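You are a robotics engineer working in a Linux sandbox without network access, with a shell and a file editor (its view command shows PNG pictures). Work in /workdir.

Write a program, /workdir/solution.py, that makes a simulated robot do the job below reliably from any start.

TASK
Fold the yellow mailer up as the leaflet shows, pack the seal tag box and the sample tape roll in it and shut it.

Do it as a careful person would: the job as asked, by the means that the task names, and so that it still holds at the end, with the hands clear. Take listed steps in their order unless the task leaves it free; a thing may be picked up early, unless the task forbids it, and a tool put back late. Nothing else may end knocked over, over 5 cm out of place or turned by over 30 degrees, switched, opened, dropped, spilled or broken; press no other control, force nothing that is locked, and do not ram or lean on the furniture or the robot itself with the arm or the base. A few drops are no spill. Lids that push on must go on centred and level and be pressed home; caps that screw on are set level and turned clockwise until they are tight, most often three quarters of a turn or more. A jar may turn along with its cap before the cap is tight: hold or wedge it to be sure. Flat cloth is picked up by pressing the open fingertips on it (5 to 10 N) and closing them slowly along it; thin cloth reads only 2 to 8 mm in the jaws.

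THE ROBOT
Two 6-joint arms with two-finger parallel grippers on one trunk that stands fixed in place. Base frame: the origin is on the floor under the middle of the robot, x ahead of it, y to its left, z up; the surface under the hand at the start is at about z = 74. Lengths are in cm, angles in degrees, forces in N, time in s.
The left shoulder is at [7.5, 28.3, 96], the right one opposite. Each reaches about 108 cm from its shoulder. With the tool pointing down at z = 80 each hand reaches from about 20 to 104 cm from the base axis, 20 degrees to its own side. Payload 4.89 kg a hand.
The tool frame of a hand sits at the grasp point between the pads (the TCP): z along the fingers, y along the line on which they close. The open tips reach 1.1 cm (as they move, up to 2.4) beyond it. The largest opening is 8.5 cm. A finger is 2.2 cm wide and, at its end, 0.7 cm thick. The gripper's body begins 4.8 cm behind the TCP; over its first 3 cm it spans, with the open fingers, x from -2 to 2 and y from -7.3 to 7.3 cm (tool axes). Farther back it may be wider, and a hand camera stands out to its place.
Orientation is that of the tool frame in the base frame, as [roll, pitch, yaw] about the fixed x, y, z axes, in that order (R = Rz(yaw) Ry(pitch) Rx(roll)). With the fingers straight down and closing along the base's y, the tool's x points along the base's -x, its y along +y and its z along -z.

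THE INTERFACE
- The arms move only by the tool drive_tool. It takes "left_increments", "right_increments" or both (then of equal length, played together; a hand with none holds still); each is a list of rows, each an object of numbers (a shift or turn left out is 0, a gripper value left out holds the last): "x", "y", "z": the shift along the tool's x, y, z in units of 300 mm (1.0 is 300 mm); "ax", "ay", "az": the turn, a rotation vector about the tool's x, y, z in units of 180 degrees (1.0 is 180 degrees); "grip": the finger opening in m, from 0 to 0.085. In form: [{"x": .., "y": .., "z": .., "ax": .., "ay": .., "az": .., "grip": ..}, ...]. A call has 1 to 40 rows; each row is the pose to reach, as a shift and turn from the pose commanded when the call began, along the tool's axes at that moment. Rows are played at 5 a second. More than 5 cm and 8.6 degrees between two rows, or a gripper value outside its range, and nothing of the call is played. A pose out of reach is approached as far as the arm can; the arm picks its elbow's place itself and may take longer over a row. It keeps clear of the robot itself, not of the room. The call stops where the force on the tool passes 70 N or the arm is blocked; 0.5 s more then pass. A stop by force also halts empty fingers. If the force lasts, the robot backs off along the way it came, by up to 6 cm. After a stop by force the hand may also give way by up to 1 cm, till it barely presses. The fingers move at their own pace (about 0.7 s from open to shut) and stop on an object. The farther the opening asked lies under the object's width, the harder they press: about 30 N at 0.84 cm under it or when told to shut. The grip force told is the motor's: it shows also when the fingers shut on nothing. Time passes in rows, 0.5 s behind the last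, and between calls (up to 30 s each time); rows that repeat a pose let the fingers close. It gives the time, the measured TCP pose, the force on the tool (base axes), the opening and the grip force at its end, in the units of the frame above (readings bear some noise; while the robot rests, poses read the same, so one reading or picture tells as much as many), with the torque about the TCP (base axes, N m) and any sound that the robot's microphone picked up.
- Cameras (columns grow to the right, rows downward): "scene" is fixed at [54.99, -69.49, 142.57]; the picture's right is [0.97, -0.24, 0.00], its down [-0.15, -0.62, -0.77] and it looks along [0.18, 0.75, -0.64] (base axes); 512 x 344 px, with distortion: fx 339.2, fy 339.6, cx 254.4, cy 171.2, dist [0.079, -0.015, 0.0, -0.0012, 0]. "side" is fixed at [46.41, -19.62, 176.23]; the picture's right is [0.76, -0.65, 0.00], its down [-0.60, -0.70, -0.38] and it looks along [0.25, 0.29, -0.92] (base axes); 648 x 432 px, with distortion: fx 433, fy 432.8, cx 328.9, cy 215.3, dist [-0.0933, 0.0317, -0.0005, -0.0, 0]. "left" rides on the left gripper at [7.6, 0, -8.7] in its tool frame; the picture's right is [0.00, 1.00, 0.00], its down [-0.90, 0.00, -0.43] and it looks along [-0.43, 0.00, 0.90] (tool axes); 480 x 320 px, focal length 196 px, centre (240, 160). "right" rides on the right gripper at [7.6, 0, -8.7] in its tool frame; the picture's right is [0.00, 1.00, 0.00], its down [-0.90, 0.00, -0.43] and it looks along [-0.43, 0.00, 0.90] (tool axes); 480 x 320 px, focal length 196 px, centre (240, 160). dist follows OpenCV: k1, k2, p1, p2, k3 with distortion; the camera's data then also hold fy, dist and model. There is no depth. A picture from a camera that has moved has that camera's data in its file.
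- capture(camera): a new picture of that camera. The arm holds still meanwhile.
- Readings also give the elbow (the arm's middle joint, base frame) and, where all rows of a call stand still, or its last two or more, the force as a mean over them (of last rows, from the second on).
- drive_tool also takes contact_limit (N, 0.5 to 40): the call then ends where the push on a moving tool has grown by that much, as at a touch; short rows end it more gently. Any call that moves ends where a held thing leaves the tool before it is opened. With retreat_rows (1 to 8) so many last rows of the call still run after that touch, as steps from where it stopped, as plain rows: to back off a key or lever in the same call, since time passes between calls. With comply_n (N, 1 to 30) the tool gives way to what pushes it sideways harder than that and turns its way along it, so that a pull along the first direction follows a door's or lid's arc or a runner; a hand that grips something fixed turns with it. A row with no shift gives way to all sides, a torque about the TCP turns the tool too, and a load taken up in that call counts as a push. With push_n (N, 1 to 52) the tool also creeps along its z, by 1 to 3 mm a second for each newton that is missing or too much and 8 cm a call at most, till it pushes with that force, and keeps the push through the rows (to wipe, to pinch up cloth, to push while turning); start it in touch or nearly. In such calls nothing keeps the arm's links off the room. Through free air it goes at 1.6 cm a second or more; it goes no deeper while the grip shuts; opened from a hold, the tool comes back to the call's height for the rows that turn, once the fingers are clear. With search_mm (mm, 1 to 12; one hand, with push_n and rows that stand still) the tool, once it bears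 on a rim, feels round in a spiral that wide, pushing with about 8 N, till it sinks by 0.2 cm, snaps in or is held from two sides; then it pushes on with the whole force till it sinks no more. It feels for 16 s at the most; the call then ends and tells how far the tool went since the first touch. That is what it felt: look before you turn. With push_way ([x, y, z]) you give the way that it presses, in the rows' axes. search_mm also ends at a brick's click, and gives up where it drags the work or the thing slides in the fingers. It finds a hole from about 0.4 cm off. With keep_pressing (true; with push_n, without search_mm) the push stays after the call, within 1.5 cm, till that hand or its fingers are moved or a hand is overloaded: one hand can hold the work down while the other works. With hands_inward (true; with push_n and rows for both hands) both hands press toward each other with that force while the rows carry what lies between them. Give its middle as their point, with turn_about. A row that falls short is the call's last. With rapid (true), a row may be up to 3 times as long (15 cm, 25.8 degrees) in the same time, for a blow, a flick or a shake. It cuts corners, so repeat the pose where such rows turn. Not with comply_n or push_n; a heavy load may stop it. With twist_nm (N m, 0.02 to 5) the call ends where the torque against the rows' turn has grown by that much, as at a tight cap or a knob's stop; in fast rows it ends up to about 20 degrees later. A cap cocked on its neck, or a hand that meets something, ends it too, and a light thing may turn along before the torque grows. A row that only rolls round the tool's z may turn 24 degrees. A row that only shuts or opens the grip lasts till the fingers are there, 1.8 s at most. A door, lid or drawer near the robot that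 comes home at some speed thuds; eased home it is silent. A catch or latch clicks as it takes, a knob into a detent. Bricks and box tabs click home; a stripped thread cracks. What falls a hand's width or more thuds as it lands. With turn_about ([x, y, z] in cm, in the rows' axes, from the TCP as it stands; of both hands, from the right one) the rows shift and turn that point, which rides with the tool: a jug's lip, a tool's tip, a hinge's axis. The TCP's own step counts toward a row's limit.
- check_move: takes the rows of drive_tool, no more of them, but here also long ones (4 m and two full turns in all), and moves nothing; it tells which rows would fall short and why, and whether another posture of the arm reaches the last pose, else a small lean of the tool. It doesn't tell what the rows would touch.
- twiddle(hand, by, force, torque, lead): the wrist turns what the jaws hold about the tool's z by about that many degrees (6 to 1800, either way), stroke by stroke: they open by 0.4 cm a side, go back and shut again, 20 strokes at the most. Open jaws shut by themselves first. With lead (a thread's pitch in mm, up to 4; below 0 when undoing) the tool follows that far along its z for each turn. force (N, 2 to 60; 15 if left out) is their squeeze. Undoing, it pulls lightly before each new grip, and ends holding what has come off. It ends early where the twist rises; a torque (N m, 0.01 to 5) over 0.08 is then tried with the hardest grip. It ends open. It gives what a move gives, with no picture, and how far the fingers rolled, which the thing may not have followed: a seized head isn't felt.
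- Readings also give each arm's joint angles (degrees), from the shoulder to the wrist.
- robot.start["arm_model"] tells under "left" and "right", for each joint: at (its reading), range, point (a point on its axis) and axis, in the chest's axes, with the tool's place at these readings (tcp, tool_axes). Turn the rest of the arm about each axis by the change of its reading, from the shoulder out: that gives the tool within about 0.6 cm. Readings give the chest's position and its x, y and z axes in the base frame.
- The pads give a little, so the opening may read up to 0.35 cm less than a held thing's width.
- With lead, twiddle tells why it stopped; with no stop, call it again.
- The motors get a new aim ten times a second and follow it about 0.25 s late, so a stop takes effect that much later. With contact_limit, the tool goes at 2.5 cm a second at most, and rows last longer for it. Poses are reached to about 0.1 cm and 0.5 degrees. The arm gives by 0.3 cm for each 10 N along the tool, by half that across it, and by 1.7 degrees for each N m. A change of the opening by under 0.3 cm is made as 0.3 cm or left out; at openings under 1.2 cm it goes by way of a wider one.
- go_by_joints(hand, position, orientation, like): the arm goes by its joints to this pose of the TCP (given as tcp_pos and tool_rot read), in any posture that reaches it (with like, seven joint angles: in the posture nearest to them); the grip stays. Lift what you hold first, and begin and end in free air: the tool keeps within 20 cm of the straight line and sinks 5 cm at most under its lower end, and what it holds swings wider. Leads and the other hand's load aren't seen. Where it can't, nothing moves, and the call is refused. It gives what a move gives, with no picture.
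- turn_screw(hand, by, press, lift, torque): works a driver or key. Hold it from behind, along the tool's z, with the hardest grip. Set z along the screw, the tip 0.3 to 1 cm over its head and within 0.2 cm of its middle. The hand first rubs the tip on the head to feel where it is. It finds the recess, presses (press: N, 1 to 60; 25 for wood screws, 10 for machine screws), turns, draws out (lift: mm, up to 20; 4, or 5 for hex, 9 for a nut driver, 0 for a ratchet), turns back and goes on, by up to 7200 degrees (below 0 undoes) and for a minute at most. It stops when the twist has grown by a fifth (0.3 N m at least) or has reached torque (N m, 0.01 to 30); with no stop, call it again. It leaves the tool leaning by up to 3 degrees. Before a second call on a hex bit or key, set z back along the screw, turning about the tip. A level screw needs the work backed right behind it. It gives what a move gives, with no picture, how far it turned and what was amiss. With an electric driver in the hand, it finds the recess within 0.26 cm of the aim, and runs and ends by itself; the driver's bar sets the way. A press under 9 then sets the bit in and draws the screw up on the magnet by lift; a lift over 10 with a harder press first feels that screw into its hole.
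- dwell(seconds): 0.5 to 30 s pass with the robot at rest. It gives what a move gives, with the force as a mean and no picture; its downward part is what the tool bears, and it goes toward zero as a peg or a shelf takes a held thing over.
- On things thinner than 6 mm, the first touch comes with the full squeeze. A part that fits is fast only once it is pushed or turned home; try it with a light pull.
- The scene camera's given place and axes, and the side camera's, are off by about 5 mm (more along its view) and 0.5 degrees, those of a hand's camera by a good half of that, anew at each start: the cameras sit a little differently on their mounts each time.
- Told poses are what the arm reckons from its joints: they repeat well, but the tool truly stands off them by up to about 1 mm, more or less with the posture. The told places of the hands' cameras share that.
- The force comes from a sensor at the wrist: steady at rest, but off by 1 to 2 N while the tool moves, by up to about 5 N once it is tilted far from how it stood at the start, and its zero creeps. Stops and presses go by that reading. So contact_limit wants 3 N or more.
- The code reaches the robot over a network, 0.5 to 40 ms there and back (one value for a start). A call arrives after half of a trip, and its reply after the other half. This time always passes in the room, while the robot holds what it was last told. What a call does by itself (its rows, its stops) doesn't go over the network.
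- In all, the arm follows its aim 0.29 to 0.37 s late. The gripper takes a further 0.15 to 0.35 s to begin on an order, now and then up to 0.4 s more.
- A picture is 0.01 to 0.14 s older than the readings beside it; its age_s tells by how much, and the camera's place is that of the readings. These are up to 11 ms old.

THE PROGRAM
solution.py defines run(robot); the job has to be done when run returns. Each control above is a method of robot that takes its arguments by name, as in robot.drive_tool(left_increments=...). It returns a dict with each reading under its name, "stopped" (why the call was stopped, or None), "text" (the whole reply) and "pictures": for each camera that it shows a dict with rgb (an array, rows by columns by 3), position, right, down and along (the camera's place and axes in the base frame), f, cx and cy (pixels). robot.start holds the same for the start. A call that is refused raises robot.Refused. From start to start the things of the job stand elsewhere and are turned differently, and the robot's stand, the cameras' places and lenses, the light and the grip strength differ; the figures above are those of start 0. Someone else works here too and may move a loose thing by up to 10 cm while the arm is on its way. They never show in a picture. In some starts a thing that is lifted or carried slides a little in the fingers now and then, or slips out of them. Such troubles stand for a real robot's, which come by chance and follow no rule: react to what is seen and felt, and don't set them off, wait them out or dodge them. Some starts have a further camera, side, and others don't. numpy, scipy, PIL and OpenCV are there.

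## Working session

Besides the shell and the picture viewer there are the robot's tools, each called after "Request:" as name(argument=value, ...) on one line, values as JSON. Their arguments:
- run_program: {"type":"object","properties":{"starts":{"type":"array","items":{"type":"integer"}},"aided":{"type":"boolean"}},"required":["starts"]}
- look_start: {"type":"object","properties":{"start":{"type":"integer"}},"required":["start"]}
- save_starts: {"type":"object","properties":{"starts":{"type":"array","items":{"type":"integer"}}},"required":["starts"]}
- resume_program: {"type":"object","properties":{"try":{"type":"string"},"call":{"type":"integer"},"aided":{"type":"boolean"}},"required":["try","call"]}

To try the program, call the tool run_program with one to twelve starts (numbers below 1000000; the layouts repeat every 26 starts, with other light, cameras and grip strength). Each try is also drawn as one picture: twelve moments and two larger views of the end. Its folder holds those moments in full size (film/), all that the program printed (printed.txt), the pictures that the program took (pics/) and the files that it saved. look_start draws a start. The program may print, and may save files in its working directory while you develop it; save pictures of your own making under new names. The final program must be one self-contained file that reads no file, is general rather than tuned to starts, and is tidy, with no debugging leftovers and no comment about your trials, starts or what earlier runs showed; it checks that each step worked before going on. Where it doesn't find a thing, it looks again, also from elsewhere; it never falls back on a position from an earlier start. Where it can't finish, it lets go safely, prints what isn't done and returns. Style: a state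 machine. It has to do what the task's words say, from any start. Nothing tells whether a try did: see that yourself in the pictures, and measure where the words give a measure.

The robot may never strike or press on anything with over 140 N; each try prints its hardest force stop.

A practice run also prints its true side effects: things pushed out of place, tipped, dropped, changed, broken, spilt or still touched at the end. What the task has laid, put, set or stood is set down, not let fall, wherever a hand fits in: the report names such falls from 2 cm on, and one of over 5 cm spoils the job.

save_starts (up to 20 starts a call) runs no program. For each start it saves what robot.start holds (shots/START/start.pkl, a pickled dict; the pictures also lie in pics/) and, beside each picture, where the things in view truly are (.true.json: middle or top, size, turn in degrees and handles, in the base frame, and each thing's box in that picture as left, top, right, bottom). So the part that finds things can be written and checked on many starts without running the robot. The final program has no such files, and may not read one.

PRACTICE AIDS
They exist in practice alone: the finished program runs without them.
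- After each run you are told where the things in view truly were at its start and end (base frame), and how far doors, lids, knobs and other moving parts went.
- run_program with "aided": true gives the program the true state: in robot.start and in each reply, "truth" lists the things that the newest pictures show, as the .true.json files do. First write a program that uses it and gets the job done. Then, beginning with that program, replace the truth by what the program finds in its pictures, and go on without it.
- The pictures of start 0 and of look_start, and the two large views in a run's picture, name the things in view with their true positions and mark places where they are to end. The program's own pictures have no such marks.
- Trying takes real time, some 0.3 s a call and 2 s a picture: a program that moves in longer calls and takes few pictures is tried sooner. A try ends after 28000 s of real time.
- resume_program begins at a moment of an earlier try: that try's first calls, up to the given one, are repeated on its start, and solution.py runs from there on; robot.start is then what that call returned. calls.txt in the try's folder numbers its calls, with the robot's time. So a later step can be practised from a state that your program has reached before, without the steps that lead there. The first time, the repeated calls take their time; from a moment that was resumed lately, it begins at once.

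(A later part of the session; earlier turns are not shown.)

```bash
cd /workdir && ls && wc -l src/*.py
```

```text
__pycache__
build.sh
dry.py
exp.py
kin.py
kin_hull.py
lg
lib0.py
mont.py
pics
runs
shots
solution.py
src
start0
tmp
vis0.py
  206 src/a_base.py
   58 src/b_model.py
  286 src/c_vision.py
  415 src/d_job.py
   75 src/dev.py
  300 src/e_states.py
 1340 total
```

```bash
cd /workdir && cat src/a_base.py src/b_model.py
```

```text
import re
from collections import Counter
from itertools import product

import cv2
import numpy as np
from scipy.spatial.transform import Rotation

HANDS = ('left', 'right')
ENDS = (-1, 1)
HAND = dict(zip(ENDS, HANDS))
TABLE_Z = 74.0
CARD = 0.3
UP = np.array([0.0, 0.0, 1.0])


class Trouble(Exception):
    """A step did not work and cannot be put right."""


class Setback(Exception):
    """A step was cut short: the hands back off, and the work goes on from what they then see."""


def vec(*values):
    return np.array(values, float)


def unit(v):
    v = np.asarray(v, float)
    return v / np.linalg.norm(v)


def sin(degrees):
    return np.sin(np.radians(degrees))


def cos(degrees):
    return np.cos(np.radians(degrees))


def wrap(degrees):
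    return (degrees + 180) % 360 - 180


def turn(axis, degrees):
    return cv2.Rodrigues(np.radians(degrees) * unit(axis))[0]


def steps(first, last, size):
    return np.linspace(first, last, int(np.ceil(abs(last - first) / size)) + 1)


def attitude(spin=0.0, side=0.0, back=0.0):
    """Tool axes in the mailer's frame: fingers down and camera to the front, spun about the
    vertical, then leant so that the wrist lies toward +u (side) and toward +v (back)."""
    down = np.array([[0.0, -1.0, 0.0], [-1.0, 0.0, 0.0], [0.0, 0.0, -1.0]])
    return turn((1, 0, 0), -back) @ turn((0, 1, 0), side) @ turn(UP, spin) @ down


def tip_reach(opening):
    """How far the fingertips stand beyond the TCP at this opening."""
    return np.sqrt(32.5 - (opening / 2 - 0.47) ** 2) - 3.27


def tip_extent(axes, direction, opening=0.0):
    """How far the corners of the fingertips stand out from their middle in this direction."""
    along = np.abs(axes.T @ direction)
    return 1.05 * along[0] + (opening / 2 + 0.62) * along[1]


def to_numbers(pose):
    """A pose as place, lean, spin and opening: between two of these the wrist never winds up."""
    position, axes, opening = pose
    hinge = np.cross(-UP, axes[:, 2])
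    lean = hinge * np.arctan2(np.linalg.norm(hinge), -axes[2, 2]) / max(np.linalg.norm(hinge), 1e-9)
    upright = Rotation.from_rotvec(-lean).as_matrix() @ axes
    return np.r_[position, np.degrees(lean), np.degrees(np.arctan2(-upright[1, 0], -upright[0, 0])), opening]


def to_pose(numbers):
    lean = Rotation.from_rotvec(np.radians(numbers[3:6])).as_matrix()
    return numbers[:3], lean @ turn(UP, numbers[6]) @ np.diag([-1.0, 1.0, -1.0]), numbers[7]


class Frame:
    """A place and heading on the table."""

    def __init__(self, x, y, yaw):
        self.x, self.y, self.yaw = float(x), float(y), float(yaw)
        self.origin = vec(x, y, TABLE_Z)
        self.axes = turn(UP, yaw)

    def world(self, point):
        return self.origin + np.asarray(point, float) @ self.axes.T

    def local(self, point):
        return (np.asarray(point, float) - self.origin) @ self.axes

    def tip(self, point, axes, opening=0.0):
        """The hand's pose that puts the middle between its fingertips at this point."""
        axes = self.axes @ axes
        return self.world(point) - axes[:, 2] * tip_reach(opening), axes, opening

    def against(self, point, normal, axes, opening=0.0):
        """The hand's pose whose fingertips just touch the plane through this point."""
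        normal = unit(normal)
        return self.tip(np.asarray(point, float) + normal * tip_extent(axes, normal, opening), axes, opening)

    def under(self, edge, normal, axes, overlap):
        """The shut hand's pose that bears a panel's edge, or its face once the fingers point at it."""
        wrist = -axes[:, 2]
        return self.against(edge - overlap * wrist + max(0, overlap * wrist @ normal) * normal, normal, axes)


class Arms:
    """Drives both hands through absolute poses: (position, axes, opening)."""

    def __init__(self, robot):
        self.robot = robot
        self.reply = robot.start
        self.clicks = 0
        self.aim = {hand: self.measured(hand) + (self.opening(hand),) for hand in HANDS}

    def measured(self, hand):
        axes = Rotation.from_euler('xyz', self.reply[hand + '_tool_rot'], degrees=True).as_matrix()
        return np.array(self.reply[hand + '_tcp_pos'], float), axes

    def opening(self, hand):
        return float(np.clip(self.reply[hand + '_opening'], 0, 8.5))

    def force(self, hand):
        return np.array(self.reply[hand + '_ft_force'], float)

    def shifted(self, hand, shift=(0, 0, 0), opening=None):
        position, axes, width = self.aim[hand]
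        return position + shift, axes, width if opening is None else opening

    def rows(self, hand, poses):
        start, start_axes, _ = self.aim[hand]
        rows = []
        for position, axes, opening in poses:
            shift = start_axes.T @ (position - start) / 30
            spin = Rotation.from_matrix(start_axes.T @ axes).as_rotvec() / np.pi
            values = [*shift, *spin, np.clip(opening, 0, 8.5) / 100]
            rows.append(dict(zip(('x', 'y', 'z', 'ax', 'ay', 'az', 'grip'), map(float, values))))
        return rows

    def plan(self, paths, step, swing):
        """Cuts the hands' paths into rows that are played together."""
        rows = {hand: [] for hand in paths}
        at = {hand: to_numbers(self.aim[hand]) for hand in paths}
        for k in range(max(map(len, paths.values()))):
            goal = {hand: to_numbers(path[min(k, len(path) - 1)]) for hand, path in paths.items()}
            gaps = [goal[hand] - at[hand] for hand in paths]
            count = int(np.ceil(max(max(np.linalg.norm(gap[:3]) / step,
                                        (np.linalg.norm(gap[3:6]) + abs(gap[6])) / swing, 0.5) for gap in gaps)))
            for hand, gap in zip(paths, gaps):
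                rows[hand] += [to_pose(at[hand] + gap * t) for t in np.arange(1, count + 1) / count]
            at = goal
        return rows

    def drive(self, plan, **options):
        self.reply = self.robot.drive_tool(
            **{hand + '_increments': self.rows(hand, poses) for hand, poses in plan.items()}, **options)
        self.clicks += 'click' in self.reply['text']

    def move(self, paths, step=4.0, swing=8.0, hold=0, limit=None, carrying=False):
        """Runs each hand through its pose or list of poses. Tells whether it came to the end, and not to
        a touch (with a limit) or to the loss of its load (when carrying)."""
        paths = {hand: path if isinstance(path, list) else [path] for hand, path in paths.items()}
        plan = {hand: rows + rows[-1:] * hold for hand, rows in self.plan(paths, step, swing).items()}
        while any(plan.values()):
            part = {hand: rows[:40] for hand, rows in plan.items()}
            self.drive(part, **({'contact_limit': limit} if limit else {}))
            stop = self.reply['stopped']
            if not stop and any(np.linalg.norm(self.measured(hand)[0] - rows[-1][0]) > 3 for hand, rows in part.items()):
                stop = 'a hand fell short of its pose'
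            for hand, rows in part.items():
                self.aim[hand] = self.measured(hand) + rows[-1][2:] if stop else rows[-1]
            if not stop:
                plan = {hand: rows[40:] for hand, rows in plan.items()}
            elif 'left the tool' in stop and not carrying:
                row = int(re.search(r'\d+', stop).group())
                return self.move({hand: rows[row:] or rows[-1:] for hand, rows in plan.items()}, step, swing, 0, limit)
            elif 'left the tool' in stop or limit and 'changed by' in stop:
                return False
            else:
                raise Setback(stop)
        return True

    def push(self, hand, direction, newtons, path=(), step=0.5, keep=False):
        """Presses this way with this force while the hand follows the path."""
        poses = [self.aim[hand]] * 5 + (self.plan({hand: list(path)}, step, 8)[hand] if path else [])
        way = [float(part) for part in self.aim[hand][1].T @ direction]
        self.drive({hand: poses}, push_n=newtons, push_way=way, keep_pressing=keep)
        self.settle(hand)

    def settle(self, hand):
        self.aim[hand] = self.measured(hand) + self.aim[hand][2:]

    def wait(self, seconds):
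        self.reply = self.robot.dwell(seconds=seconds)

    def picture(self, camera):
        return self.robot.capture(camera=camera)['pictures'][camera]
FRONT, BACK, LID, TUCK = -5.16, 5.16, 11.26, 21.23
EAR, OUTER, TOP, INNER, WING = 8.98, 9.32, 15.43, 16.11, 8.19
HINGE_Z = CARD / 2
SQUARE = -90.0
PIVOT, SWEEP = vec(0, 3.6, 0), 23.7
FAR_LIMIT = 96.0


def mirrored(half):
    return half + [(-u, v) for u, v in reversed(half)]


def blank_panels():
    """Each panel of the flat blank: parent, outward direction, distance of its crease, outline."""
    panels = {
        'base': (None, None, None, mirrored([(OUTER, FRONT), (OUTER, BACK)])),
        'front': ('base', (0, -1), BACK,
                  mirrored([(0.5, -10.4), (1, -11.33), (EAR, -11.33), (EAR, FRONT)])),
        'back': ('base', (0, 1), BACK, mirrored([(EAR, BACK), (EAR, LID)])),
        'lid': ('back', (0, 1), LID, mirrored([(WING, LID), (WING, TUCK)])),
        'tuck': ('lid', (0, 1), TUCK, mirrored([(7.76, TUCK), (7.76, 24.6), (7.1, 26.1), (5.5, 26.75)]))}
    for end, name in HAND.items():
        def placed(points, side=1):
            return [(end * u, side * v) for u, v in points]

        def strip(*half):
            return placed(list(half) + [(u, -v) for u, v in reversed(half)])
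        ear = [(EAR, 5.45), (13.7, 5.45), (13.7, 9.55), (11.2, 11.05), (EAR, 11.15)]
        wing = [(WING, 11.5), (9.3, 11.7), (10.9, 12.7), (12.3, 14.2), (13.4, 15.8), (13.4, 18.6), (WING, 20.7)]
        panels.update({
            name + ' front ear': ('front', (end, 0), EAR, placed(ear, -1)),
            name + ' back ear': ('back', (end, 0), EAR, placed(ear)),
            name + ' wing': ('lid', (end, 0), WING, placed(wing)),
            name + ' outer': ('base', (end, 0), OUTER, strip((OUTER, 5.33), (TOP, 5.33))),
            name + ' top': (name + ' outer', (end, 0), TOP, strip((TOP, 4.98), (INNER, 4.98))),
            name + ' inner': (name + ' top', (end, 0), INNER, strip((INNER, 4.98), (22.08, 4.62)))})
    return panels


PANELS = blank_panels()


def placement(name, folds):
    """The turn and shift that take a panel from the flat blank to where these folds put it."""
    parent, outward, distance, _ = PANELS[name]
    if parent is None:
        return np.eye(3), np.zeros(3)
    outward = vec(*outward, 0)
    hinge = outward * distance + HINGE_Z * UP
    bend = turn(np.cross(outward, UP), folds.get(name, 0.0))
    axes, shift = placement(parent, folds)
    return axes @ bend, axes @ (hinge - bend @ hinge) + shift


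def on_panel(name, u, v, folds):
    """A point of the blank on a panel's outer face, and that face's normal, in the mailer's frame."""
    axes, shift = placement(name, folds)
    return axes @ vec(u, v, 0) + shift, -axes[:, 2]
```

```bash
cd /workdir && cat src/c_vision.py
```

```text
def hand_parts(opening, own):
    """Boxes, in the tool's axes, that enclose a hand; its own camera sees only the fingers."""
    half, tip = opening / 2, tip_reach(opening)
    parts = []
    for side in (-1, 1):
        parts += [((-1.2, 1.2), (side * (half - 0.1), side * (half + 1.0)), (tip - 4, tip + 0.1)),
                  ((-1.4, 1.4), (side * (half - 0.6), side * (half + 3.4)), (tip - 7, tip - 3.3)),
                  ((-2, 2), (0, side * 7.5), (-9, -4.5))]
    if not own:
        parts += [((-6.5, 10), (-4.6, 4.6), (-12, -7.8))]
        parts += [((-5, 5), (-5, 5), (z - 8, z)) for z in (-8, -16, -24)]
    return [np.array(list(product(*part))) for part in parts]


def filled(polygons, shape):
    mask = np.zeros(shape, np.uint8)
    for polygon in polygons:
        cv2.fillPoly(mask, [np.round(np.clip(polygon, -3000, 3000) * 8).astype(np.int32)], 1, shift=3)
    return mask > 0


def sample(image, pixels):
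    pixels = pixels.astype(np.float32)
    return cv2.remap(image.astype(np.float32), pixels[..., 0], pixels[..., 1], cv2.INTER_LINEAR)


def grown(mask, pixels):
    return cv2.dilate(mask.astype(np.uint8), np.ones((2 * pixels + 1,) * 2, np.uint8)) > 0


class View:
    """A picture of a hand's camera, split into the colours that matter."""

    def __init__(self, hand, picture, mount, hands):
        self.hand, self.mount = hand, mount
        self.position = np.array(picture['position'], float)
        self.axes = np.array([picture[key] for key in ('right', 'down', 'along')], float)
        self.focal, self.centre = picture['f'], vec(picture['cx'], picture['cy']) - 0.5
        red, green, blue = cv2.split(cv2.GaussianBlur(np.asarray(picture['rgb'], np.float32), (0, 0), 0.7) + 2)
        self.size = red.shape
        self.light = np.log(red + green)
        self.known = ~grown(self.hidden_by(hands), 2)
        self.contrast = {'yellow': green - 2 * blue, 'cool': blue - 0.75 * red, 'brown': red - 1.2 * green}
        cool = (self.contrast['cool'] > 0) & (blue > 25)
        self.colour = {'yellow': (self.contrast['yellow'] > 0) & (red < 1.7 * green) & (red > green), 'cool': cool,
                       'teal': cool & (green > 1.2 * red) & (green < 1.35 * blue) & (blue < 1.25 * green),
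                       'purple': cool & (blue > 1.35 * green) & (red > 1.2 * green),
                       'brown': (self.contrast['brown'] > 0) & (green < 1.8 * blue) & (green > 1.1 * blue)}

    def hidden_by(self, hands):
        hulls = []
        for hand, (position, axes, opening) in hands.items():
            for part in hand_parts(opening, hand == self.hand):
                corners = position + part @ axes.T
                if ((corners - self.position) @ self.axes[2]).min() > 1.5:
                    hulls.append(cv2.convexHull(self.project(corners).astype(np.float32))[:, 0])
        return filled(hulls, self.size)

    def camera(self, mount=None):
        """The camera's place and axes, given how it sits off its mount: three shifts, three turns."""
        mount = self.mount if mount is None else mount
        return self.position + mount[:3] @ self.axes, cv2.Rodrigues(np.radians(mount[3:]))[0] @ self.axes

    def project(self, points, mount=None):
        position, axes = self.camera(mount)
        local = (points - position) @ axes.T
        return self.centre + self.focal * local[..., :2] / np.maximum(local[..., 2:], 1.0)

    def rays(self, pixels):
        slopes = (np.asarray(pixels, float) - self.centre) / self.focal
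        return np.concatenate([slopes, np.ones_like(slopes[..., :1])], axis=-1) @ self.camera()[1]

    def ground(self, pixels, height=0.0):
        """Where these pixels' rays meet a level plane this far above the table."""
        position, rays = self.camera()[0], self.rays(pixels)
        return position + rays * (TABLE_Z + height - position[2]) / np.minimum(rays[..., 2:], -0.05)

    def patches(self, colour, height):
        """Each patch of this colour: its area in square cm and its middle, were it at this height."""
        mask = self.colour[colour] & self.known
        count, labels, stats, middles = cv2.connectedComponentsWithStats(grown(mask, 2).astype(np.uint8))
        for k in range(1, count):
            a, b, c = self.ground(middles[k] + np.array([[0, 0], [1, 0], [0, 1]]), height)
            yield (mask & (labels == k)).sum() * np.linalg.norm(np.cross(b - a, c - a)), a


def rim_gaps(view, colour, polygons, reach):
    """Places on the outline of these polygons, and how far outward of each the colour ends."""
    first = np.concatenate(polygons)
    ends = np.cumsum([len(polygon) for polygon in polygons])
    following = np.concatenate([np.roll(np.arange(end - len(p), end), -1) for end, p in zip(ends, polygons)])
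    sides = first[following] - first
    lengths = np.linalg.norm(sides, axis=1) + 1e-9
    counts = np.clip(np.round(lengths / 4), 1, 60).astype(int)
    index = np.repeat(np.arange(len(first)), counts)
    share = np.concatenate([(np.arange(count) + 0.5) / count for count in counts])[:, None]
    points = first[index] + share * sides[index]
    normals = (sides[:, ::-1] * (1, -1) / lengths[:, None])[index]
    mask = filled(polygons, view.size)
    around = sample(mask, points[:, None] + vec(-4, -2, 2, 4)[:, None] * normals[:, None])
    outward = around[:, :2].mean(1) - around[:, 2:].mean(1)
    normals *= np.sign(outward)[:, None]
    offsets = np.arange(-reach - 2.5, reach + 2.6, 0.5)
    line = points[:, None] + offsets[:, None] * normals[:, None]
    level, known = sample(view.contrast[colour], line), sample(view.known, line) > 0.99
    inner, here, after, outer = level[:, :-10], level[:, 5:-5], level[:, 6:-4], level[:, 10:]
    middle = (inner + outer) / 2
    drops = (inner > 0) & (outer < 0) & (here >= middle) & (np.c_[here[:, 1:] < middle[:, 1:], after[:, -1] < 0])
    drops &= known[:, :-10] & known[:, 10:]
    row, best = np.arange(len(points)), np.where(drops, np.abs(offsets[5:-5]), np.inf).argmin(1)
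    part = np.clip((here - middle)[row, best] / np.maximum((here - after)[row, best], 1e-3), 0, 1)
    good = drops[row, best] & (np.abs(outward) > 0.85)
    return index[good], following[index][good], share[good], normals[good], (offsets[5:-5][best] + part / 2)[good]


def align(views, colour, outline, start, slack, reaches):
    """Varies the values till outline(values, view) lies on the colour's rim in all views."""
    start, slack = np.array(start, float), np.array(slack, float)
    values = start.copy()
    for reach in reaches:
        slopes, gaps = [], []
        for view in views:
            polygons = outline(values, view)
            first, second, share, normals, gap = rim_gaps(view, colour, polygons, reach)
            moves = np.array([np.concatenate(outline(values + nudge, view)) - np.concatenate(polygons)
                              for nudge in np.diag(slack / 1000)]) * 1000
            slopes.append(((moves[:, first] * (1 - share) + moves[:, second] * share) * normals).sum(2).T)
            gaps.append(gap)
        slopes, gaps = np.concatenate(slopes), np.concatenate(gaps)
        change = np.zeros(len(values))
        for _ in range(5):
            weighted = slopes.T / (1 + (4 * (gaps - slopes @ change) / reach) ** 2) / reach
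            change = np.linalg.solve(weighted @ slopes + np.eye(len(values)), weighted @ gaps + (start - values) / slack)
        values += change * slack
    return values


def agreement(views, colour, outline, values):
    """The share of the thing's outline and of the colour around it that coincide, where they can be seen."""
    both = either = 0
    for view in views:
        drawn = filled(outline(values, view), view.size)
        seen = view.colour[colour] & view.known & grown(drawn, max(3, int(np.sqrt(drawn.sum()) / 4)))
        both += (seen & drawn).sum()
        either += (seen | drawn & view.known).sum()
    return both / max(either, 50)


def mailer_faces(frame, folds, eye):
    """The corners of each panel's face that is turned to the eye."""
    faces = []
    for name, (_, _, _, corners) in PANELS.items():
        axes, shift = placement(name, folds)
        corners = frame.world(np.array(corners) @ axes[:, :2].T + HINGE_Z * axes[:, 2] + shift)
        normal = frame.axes @ axes[:, 2]
        faces.append(corners + HINGE_Z * np.tanh(10 * normal @ unit(eye - corners[0])) * normal)
    return faces


def mailer_outline(folds, free=()):
    """The mailer's outline as a function of x, y, yaw and the angles of the free creases."""
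    def outline(values, view, mount=None):
        bent = {**folds, **dict(zip(free, values[3:]))}
        return [view.project(face, mount) for face in mailer_faces(Frame(*values[:3]), bent, view.position)]
    return outline


def fit_mailer(views, guess, folds, free=(), reaches=(12, 8, 5, 3, 3)):
    """Refines a guess of the mailer's place. Gives its frame, its folds and the agreement."""
    outline = mailer_outline(folds, free)
    start = [guess.x, guess.y, guess.yaw, *(folds.get(name, 0) for name in free)]
    values = align(views, 'yellow', outline, start, [5, 5, 20] + [6] * len(free), reaches)
    return Frame(*values[:3]), {**folds, **dict(zip(free, values[3:]))}, agreement(views, 'yellow', outline, values)


def read_mailer(views, guess, folds, free, doubts):
    """As fit_mailer, but each doubt, a group of creases that bend alike, is first tried at all angles."""
    frame, folds, _ = fit_mailer(views, guess, folds, free)
    for names in doubts:
        expected = folds.get(names[0], 0.0)

        def merit(angle):
            outline = mailer_outline({**folds, **dict.fromkeys(names, angle)})
            return agreement(views, 'yellow', outline, (frame.x, frame.y, frame.yaw)) - abs(angle - expected) / 25000
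        folds.update(dict.fromkeys(names, max([expected, *np.arange(-45, 106, 7.5)], key=merit)))
    return fit_mailer(views, frame, folds, free, (8, 5, 3, 3))


def search_mailer(views, folds, free=()):
    """Finds the mailer wherever it lies and however it is turned."""
    outline = mailer_outline(folds)

    def middle(masks):
        pixels = [np.argwhere(mask[::3, ::3] & view.known[::3, ::3])[:, ::-1] * 3 for view, mask in zip(views, masks)]
        points = np.concatenate([view.ground(some) for view, some in zip(views, pixels)])
        return points[:, :2].mean(0) if len(points) > 20 else None
    solid = [grown(~grown(~view.colour['yellow'], 6), 9) & view.colour['yellow'] for view in views]
    target = middle(solid)
    if target is None:
        return None, folds, 0.0
    tries = []
    for yaw in range(-180, 180, 15):
        values = vec(*target, yaw)
        for _ in range(3):
            drawn = middle([filled(outline(values, view), view.size) for view in views])
            values[:2] += 0 if drawn is None else target - drawn
        tries.append((agreement(views, 'yellow', outline, values), Frame(*values)))
    tries.sort(key=lambda entry: -entry[0])
    fits = [fit_mailer(views, frame, folds, free, (20, 20, 12, 8, 5, 3, 3)) for _, frame in tries[:5]]
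    return max(fits, key=lambda fit: fit[2])


def calibrate(views, frame):
    """Finds how the cameras sit on their mounts from several views of the flat blank."""
    flat = mailer_outline({})
    own = {hand: slice(3 + 6 * k, 9 + 6 * k) for k, hand in enumerate(HANDS)}
    values = align(views, 'yellow', lambda values, view: flat(values, view, values[own[view.hand]]),
                   [frame.x, frame.y, frame.yaw] + [0] * 12, [5, 5, 20] + [0.3] * 12, (8, 5, 3, 2, 2))
    return Frame(*values[:3]), {hand: values[own[hand]] for hand in HANDS}


def table_edge(views):
    """The table's front edge as a frame on it, square to it; None where too little of it shows."""
    xs, ys = np.arange(40, 80, 0.1), np.arange(-40.0, 40.0)
    grid = np.stack([*np.meshgrid(xs, ys), np.full((len(ys), len(xs)), TABLE_Z)], axis=-1)
    found = []
    for view in views:
        pixels = view.project(grid)
        brown, level = sample(view.colour['brown'] & view.known, pixels), sample(view.contrast['brown'], pixels)
        floor = sample(view.known & ~view.colour['yellow'], pixels) * (level < 0)
        for y, table, beyond, rise in zip(ys, brown, floor, level):
            k = np.convolve(table > 0.5, np.ones(15), 'valid').argmax()
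            if k > 20 and table[k:k + 15].mean() > 0.8 and beyond[k - 20:k - 5].mean() > 0.95:
                found.append((y, xs[k - 8] + 0.1 * (rise[k - 8:k + 8] < rise[[k - 8, k + 8]].mean()).sum() - 0.05))
    if len(found) < 25:
        return None
    y, x = np.array(found).T
    slope, middle = 0.0, np.median(x)
    for width in (2, 1, 0.5, 0.3):
        slope, middle = np.polyfit(y, x, 1, w=1 / (1 + ((x - middle - slope * y) / width) ** 2))
    return Frame(middle, 0, SQUARE - np.degrees(np.arctan(slope)))


class Item:
    """A thing to pack: an upright prism, solid or hollow, that is known by its colour."""

    def __init__(self, name, hand, colour, footprint, height, bore=0.0):
        self.name, self.hand, self.colour, self.height, self.bore = name, hand, colour, height, bore
        self.footprint = np.c_[footprint, np.zeros(len(footprint))]
        self.width = np.ptp(self.footprint[:, 0])
        self.radius = np.linalg.norm(self.footprint, axis=1).max()
        self.round = bore > 0
        self.frame = None

    def outline(self, values, view):
        frame = Frame(*values)
        low, high, inner = (view.project(frame.world(self.footprint * scale + rise * UP))
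                            for scale, rise in ((1, 0), (1, self.height), (self.bore / self.width, self.height)))
        if not self.round:
            return [high] + [np.array([low[k - 1], low[k], high[k], high[k - 1]]) for k in range(len(low))]
        near = frame.local(view.position)
        return [np.array([rim[k - 1], rim[k], high[k], high[k - 1]]) for k in range(len(low)) for rim in (inner, low)
                if rim is inner or (self.footprint[k] + self.footprint[k - 1]) @ near > 0]

    def sightings(self, views):
        """Where patches of its colour and about its size show."""
        return [(view, place) for view in views for area, place in view.patches(self.colour, self.height)
                if 4 < area < 90 and place[0] < FAR_LIMIT]

    def find(self, views):
        """The frame in which it lies flat, or None."""
        fits = [(0.0, None)]
        for view, place in self.sightings(views):
            for yaw in [SQUARE] if self.round else range(-180, 0, 30):
                values = align([view], 'cool', self.outline, [*place[:2], yaw], [3, 3, 0.01 if self.round else 40],
                               (10, 8, 6, 4, 3, 2))
                fits.append((agreement([view], 'cool', self.outline, values), Frame(*values[:2], values[2] % 180 - 180)))
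        score, frame = max(fits, key=lambda fit: fit[0])
        self.score = score
        return frame if score > 0.65 else None


def things_to_pack():
    ring = [(2.8 * cos(angle), 2.8 * sin(angle)) for angle in range(0, 360, 30)]
    return [Item('sample tape roll', 'right', 'purple', ring, 1.8, bore=3.3),
            Item('seal tag box', 'left', 'teal', mirrored([(2.3, -3.6), (2.3, 3.6)]), 1.7)]
```

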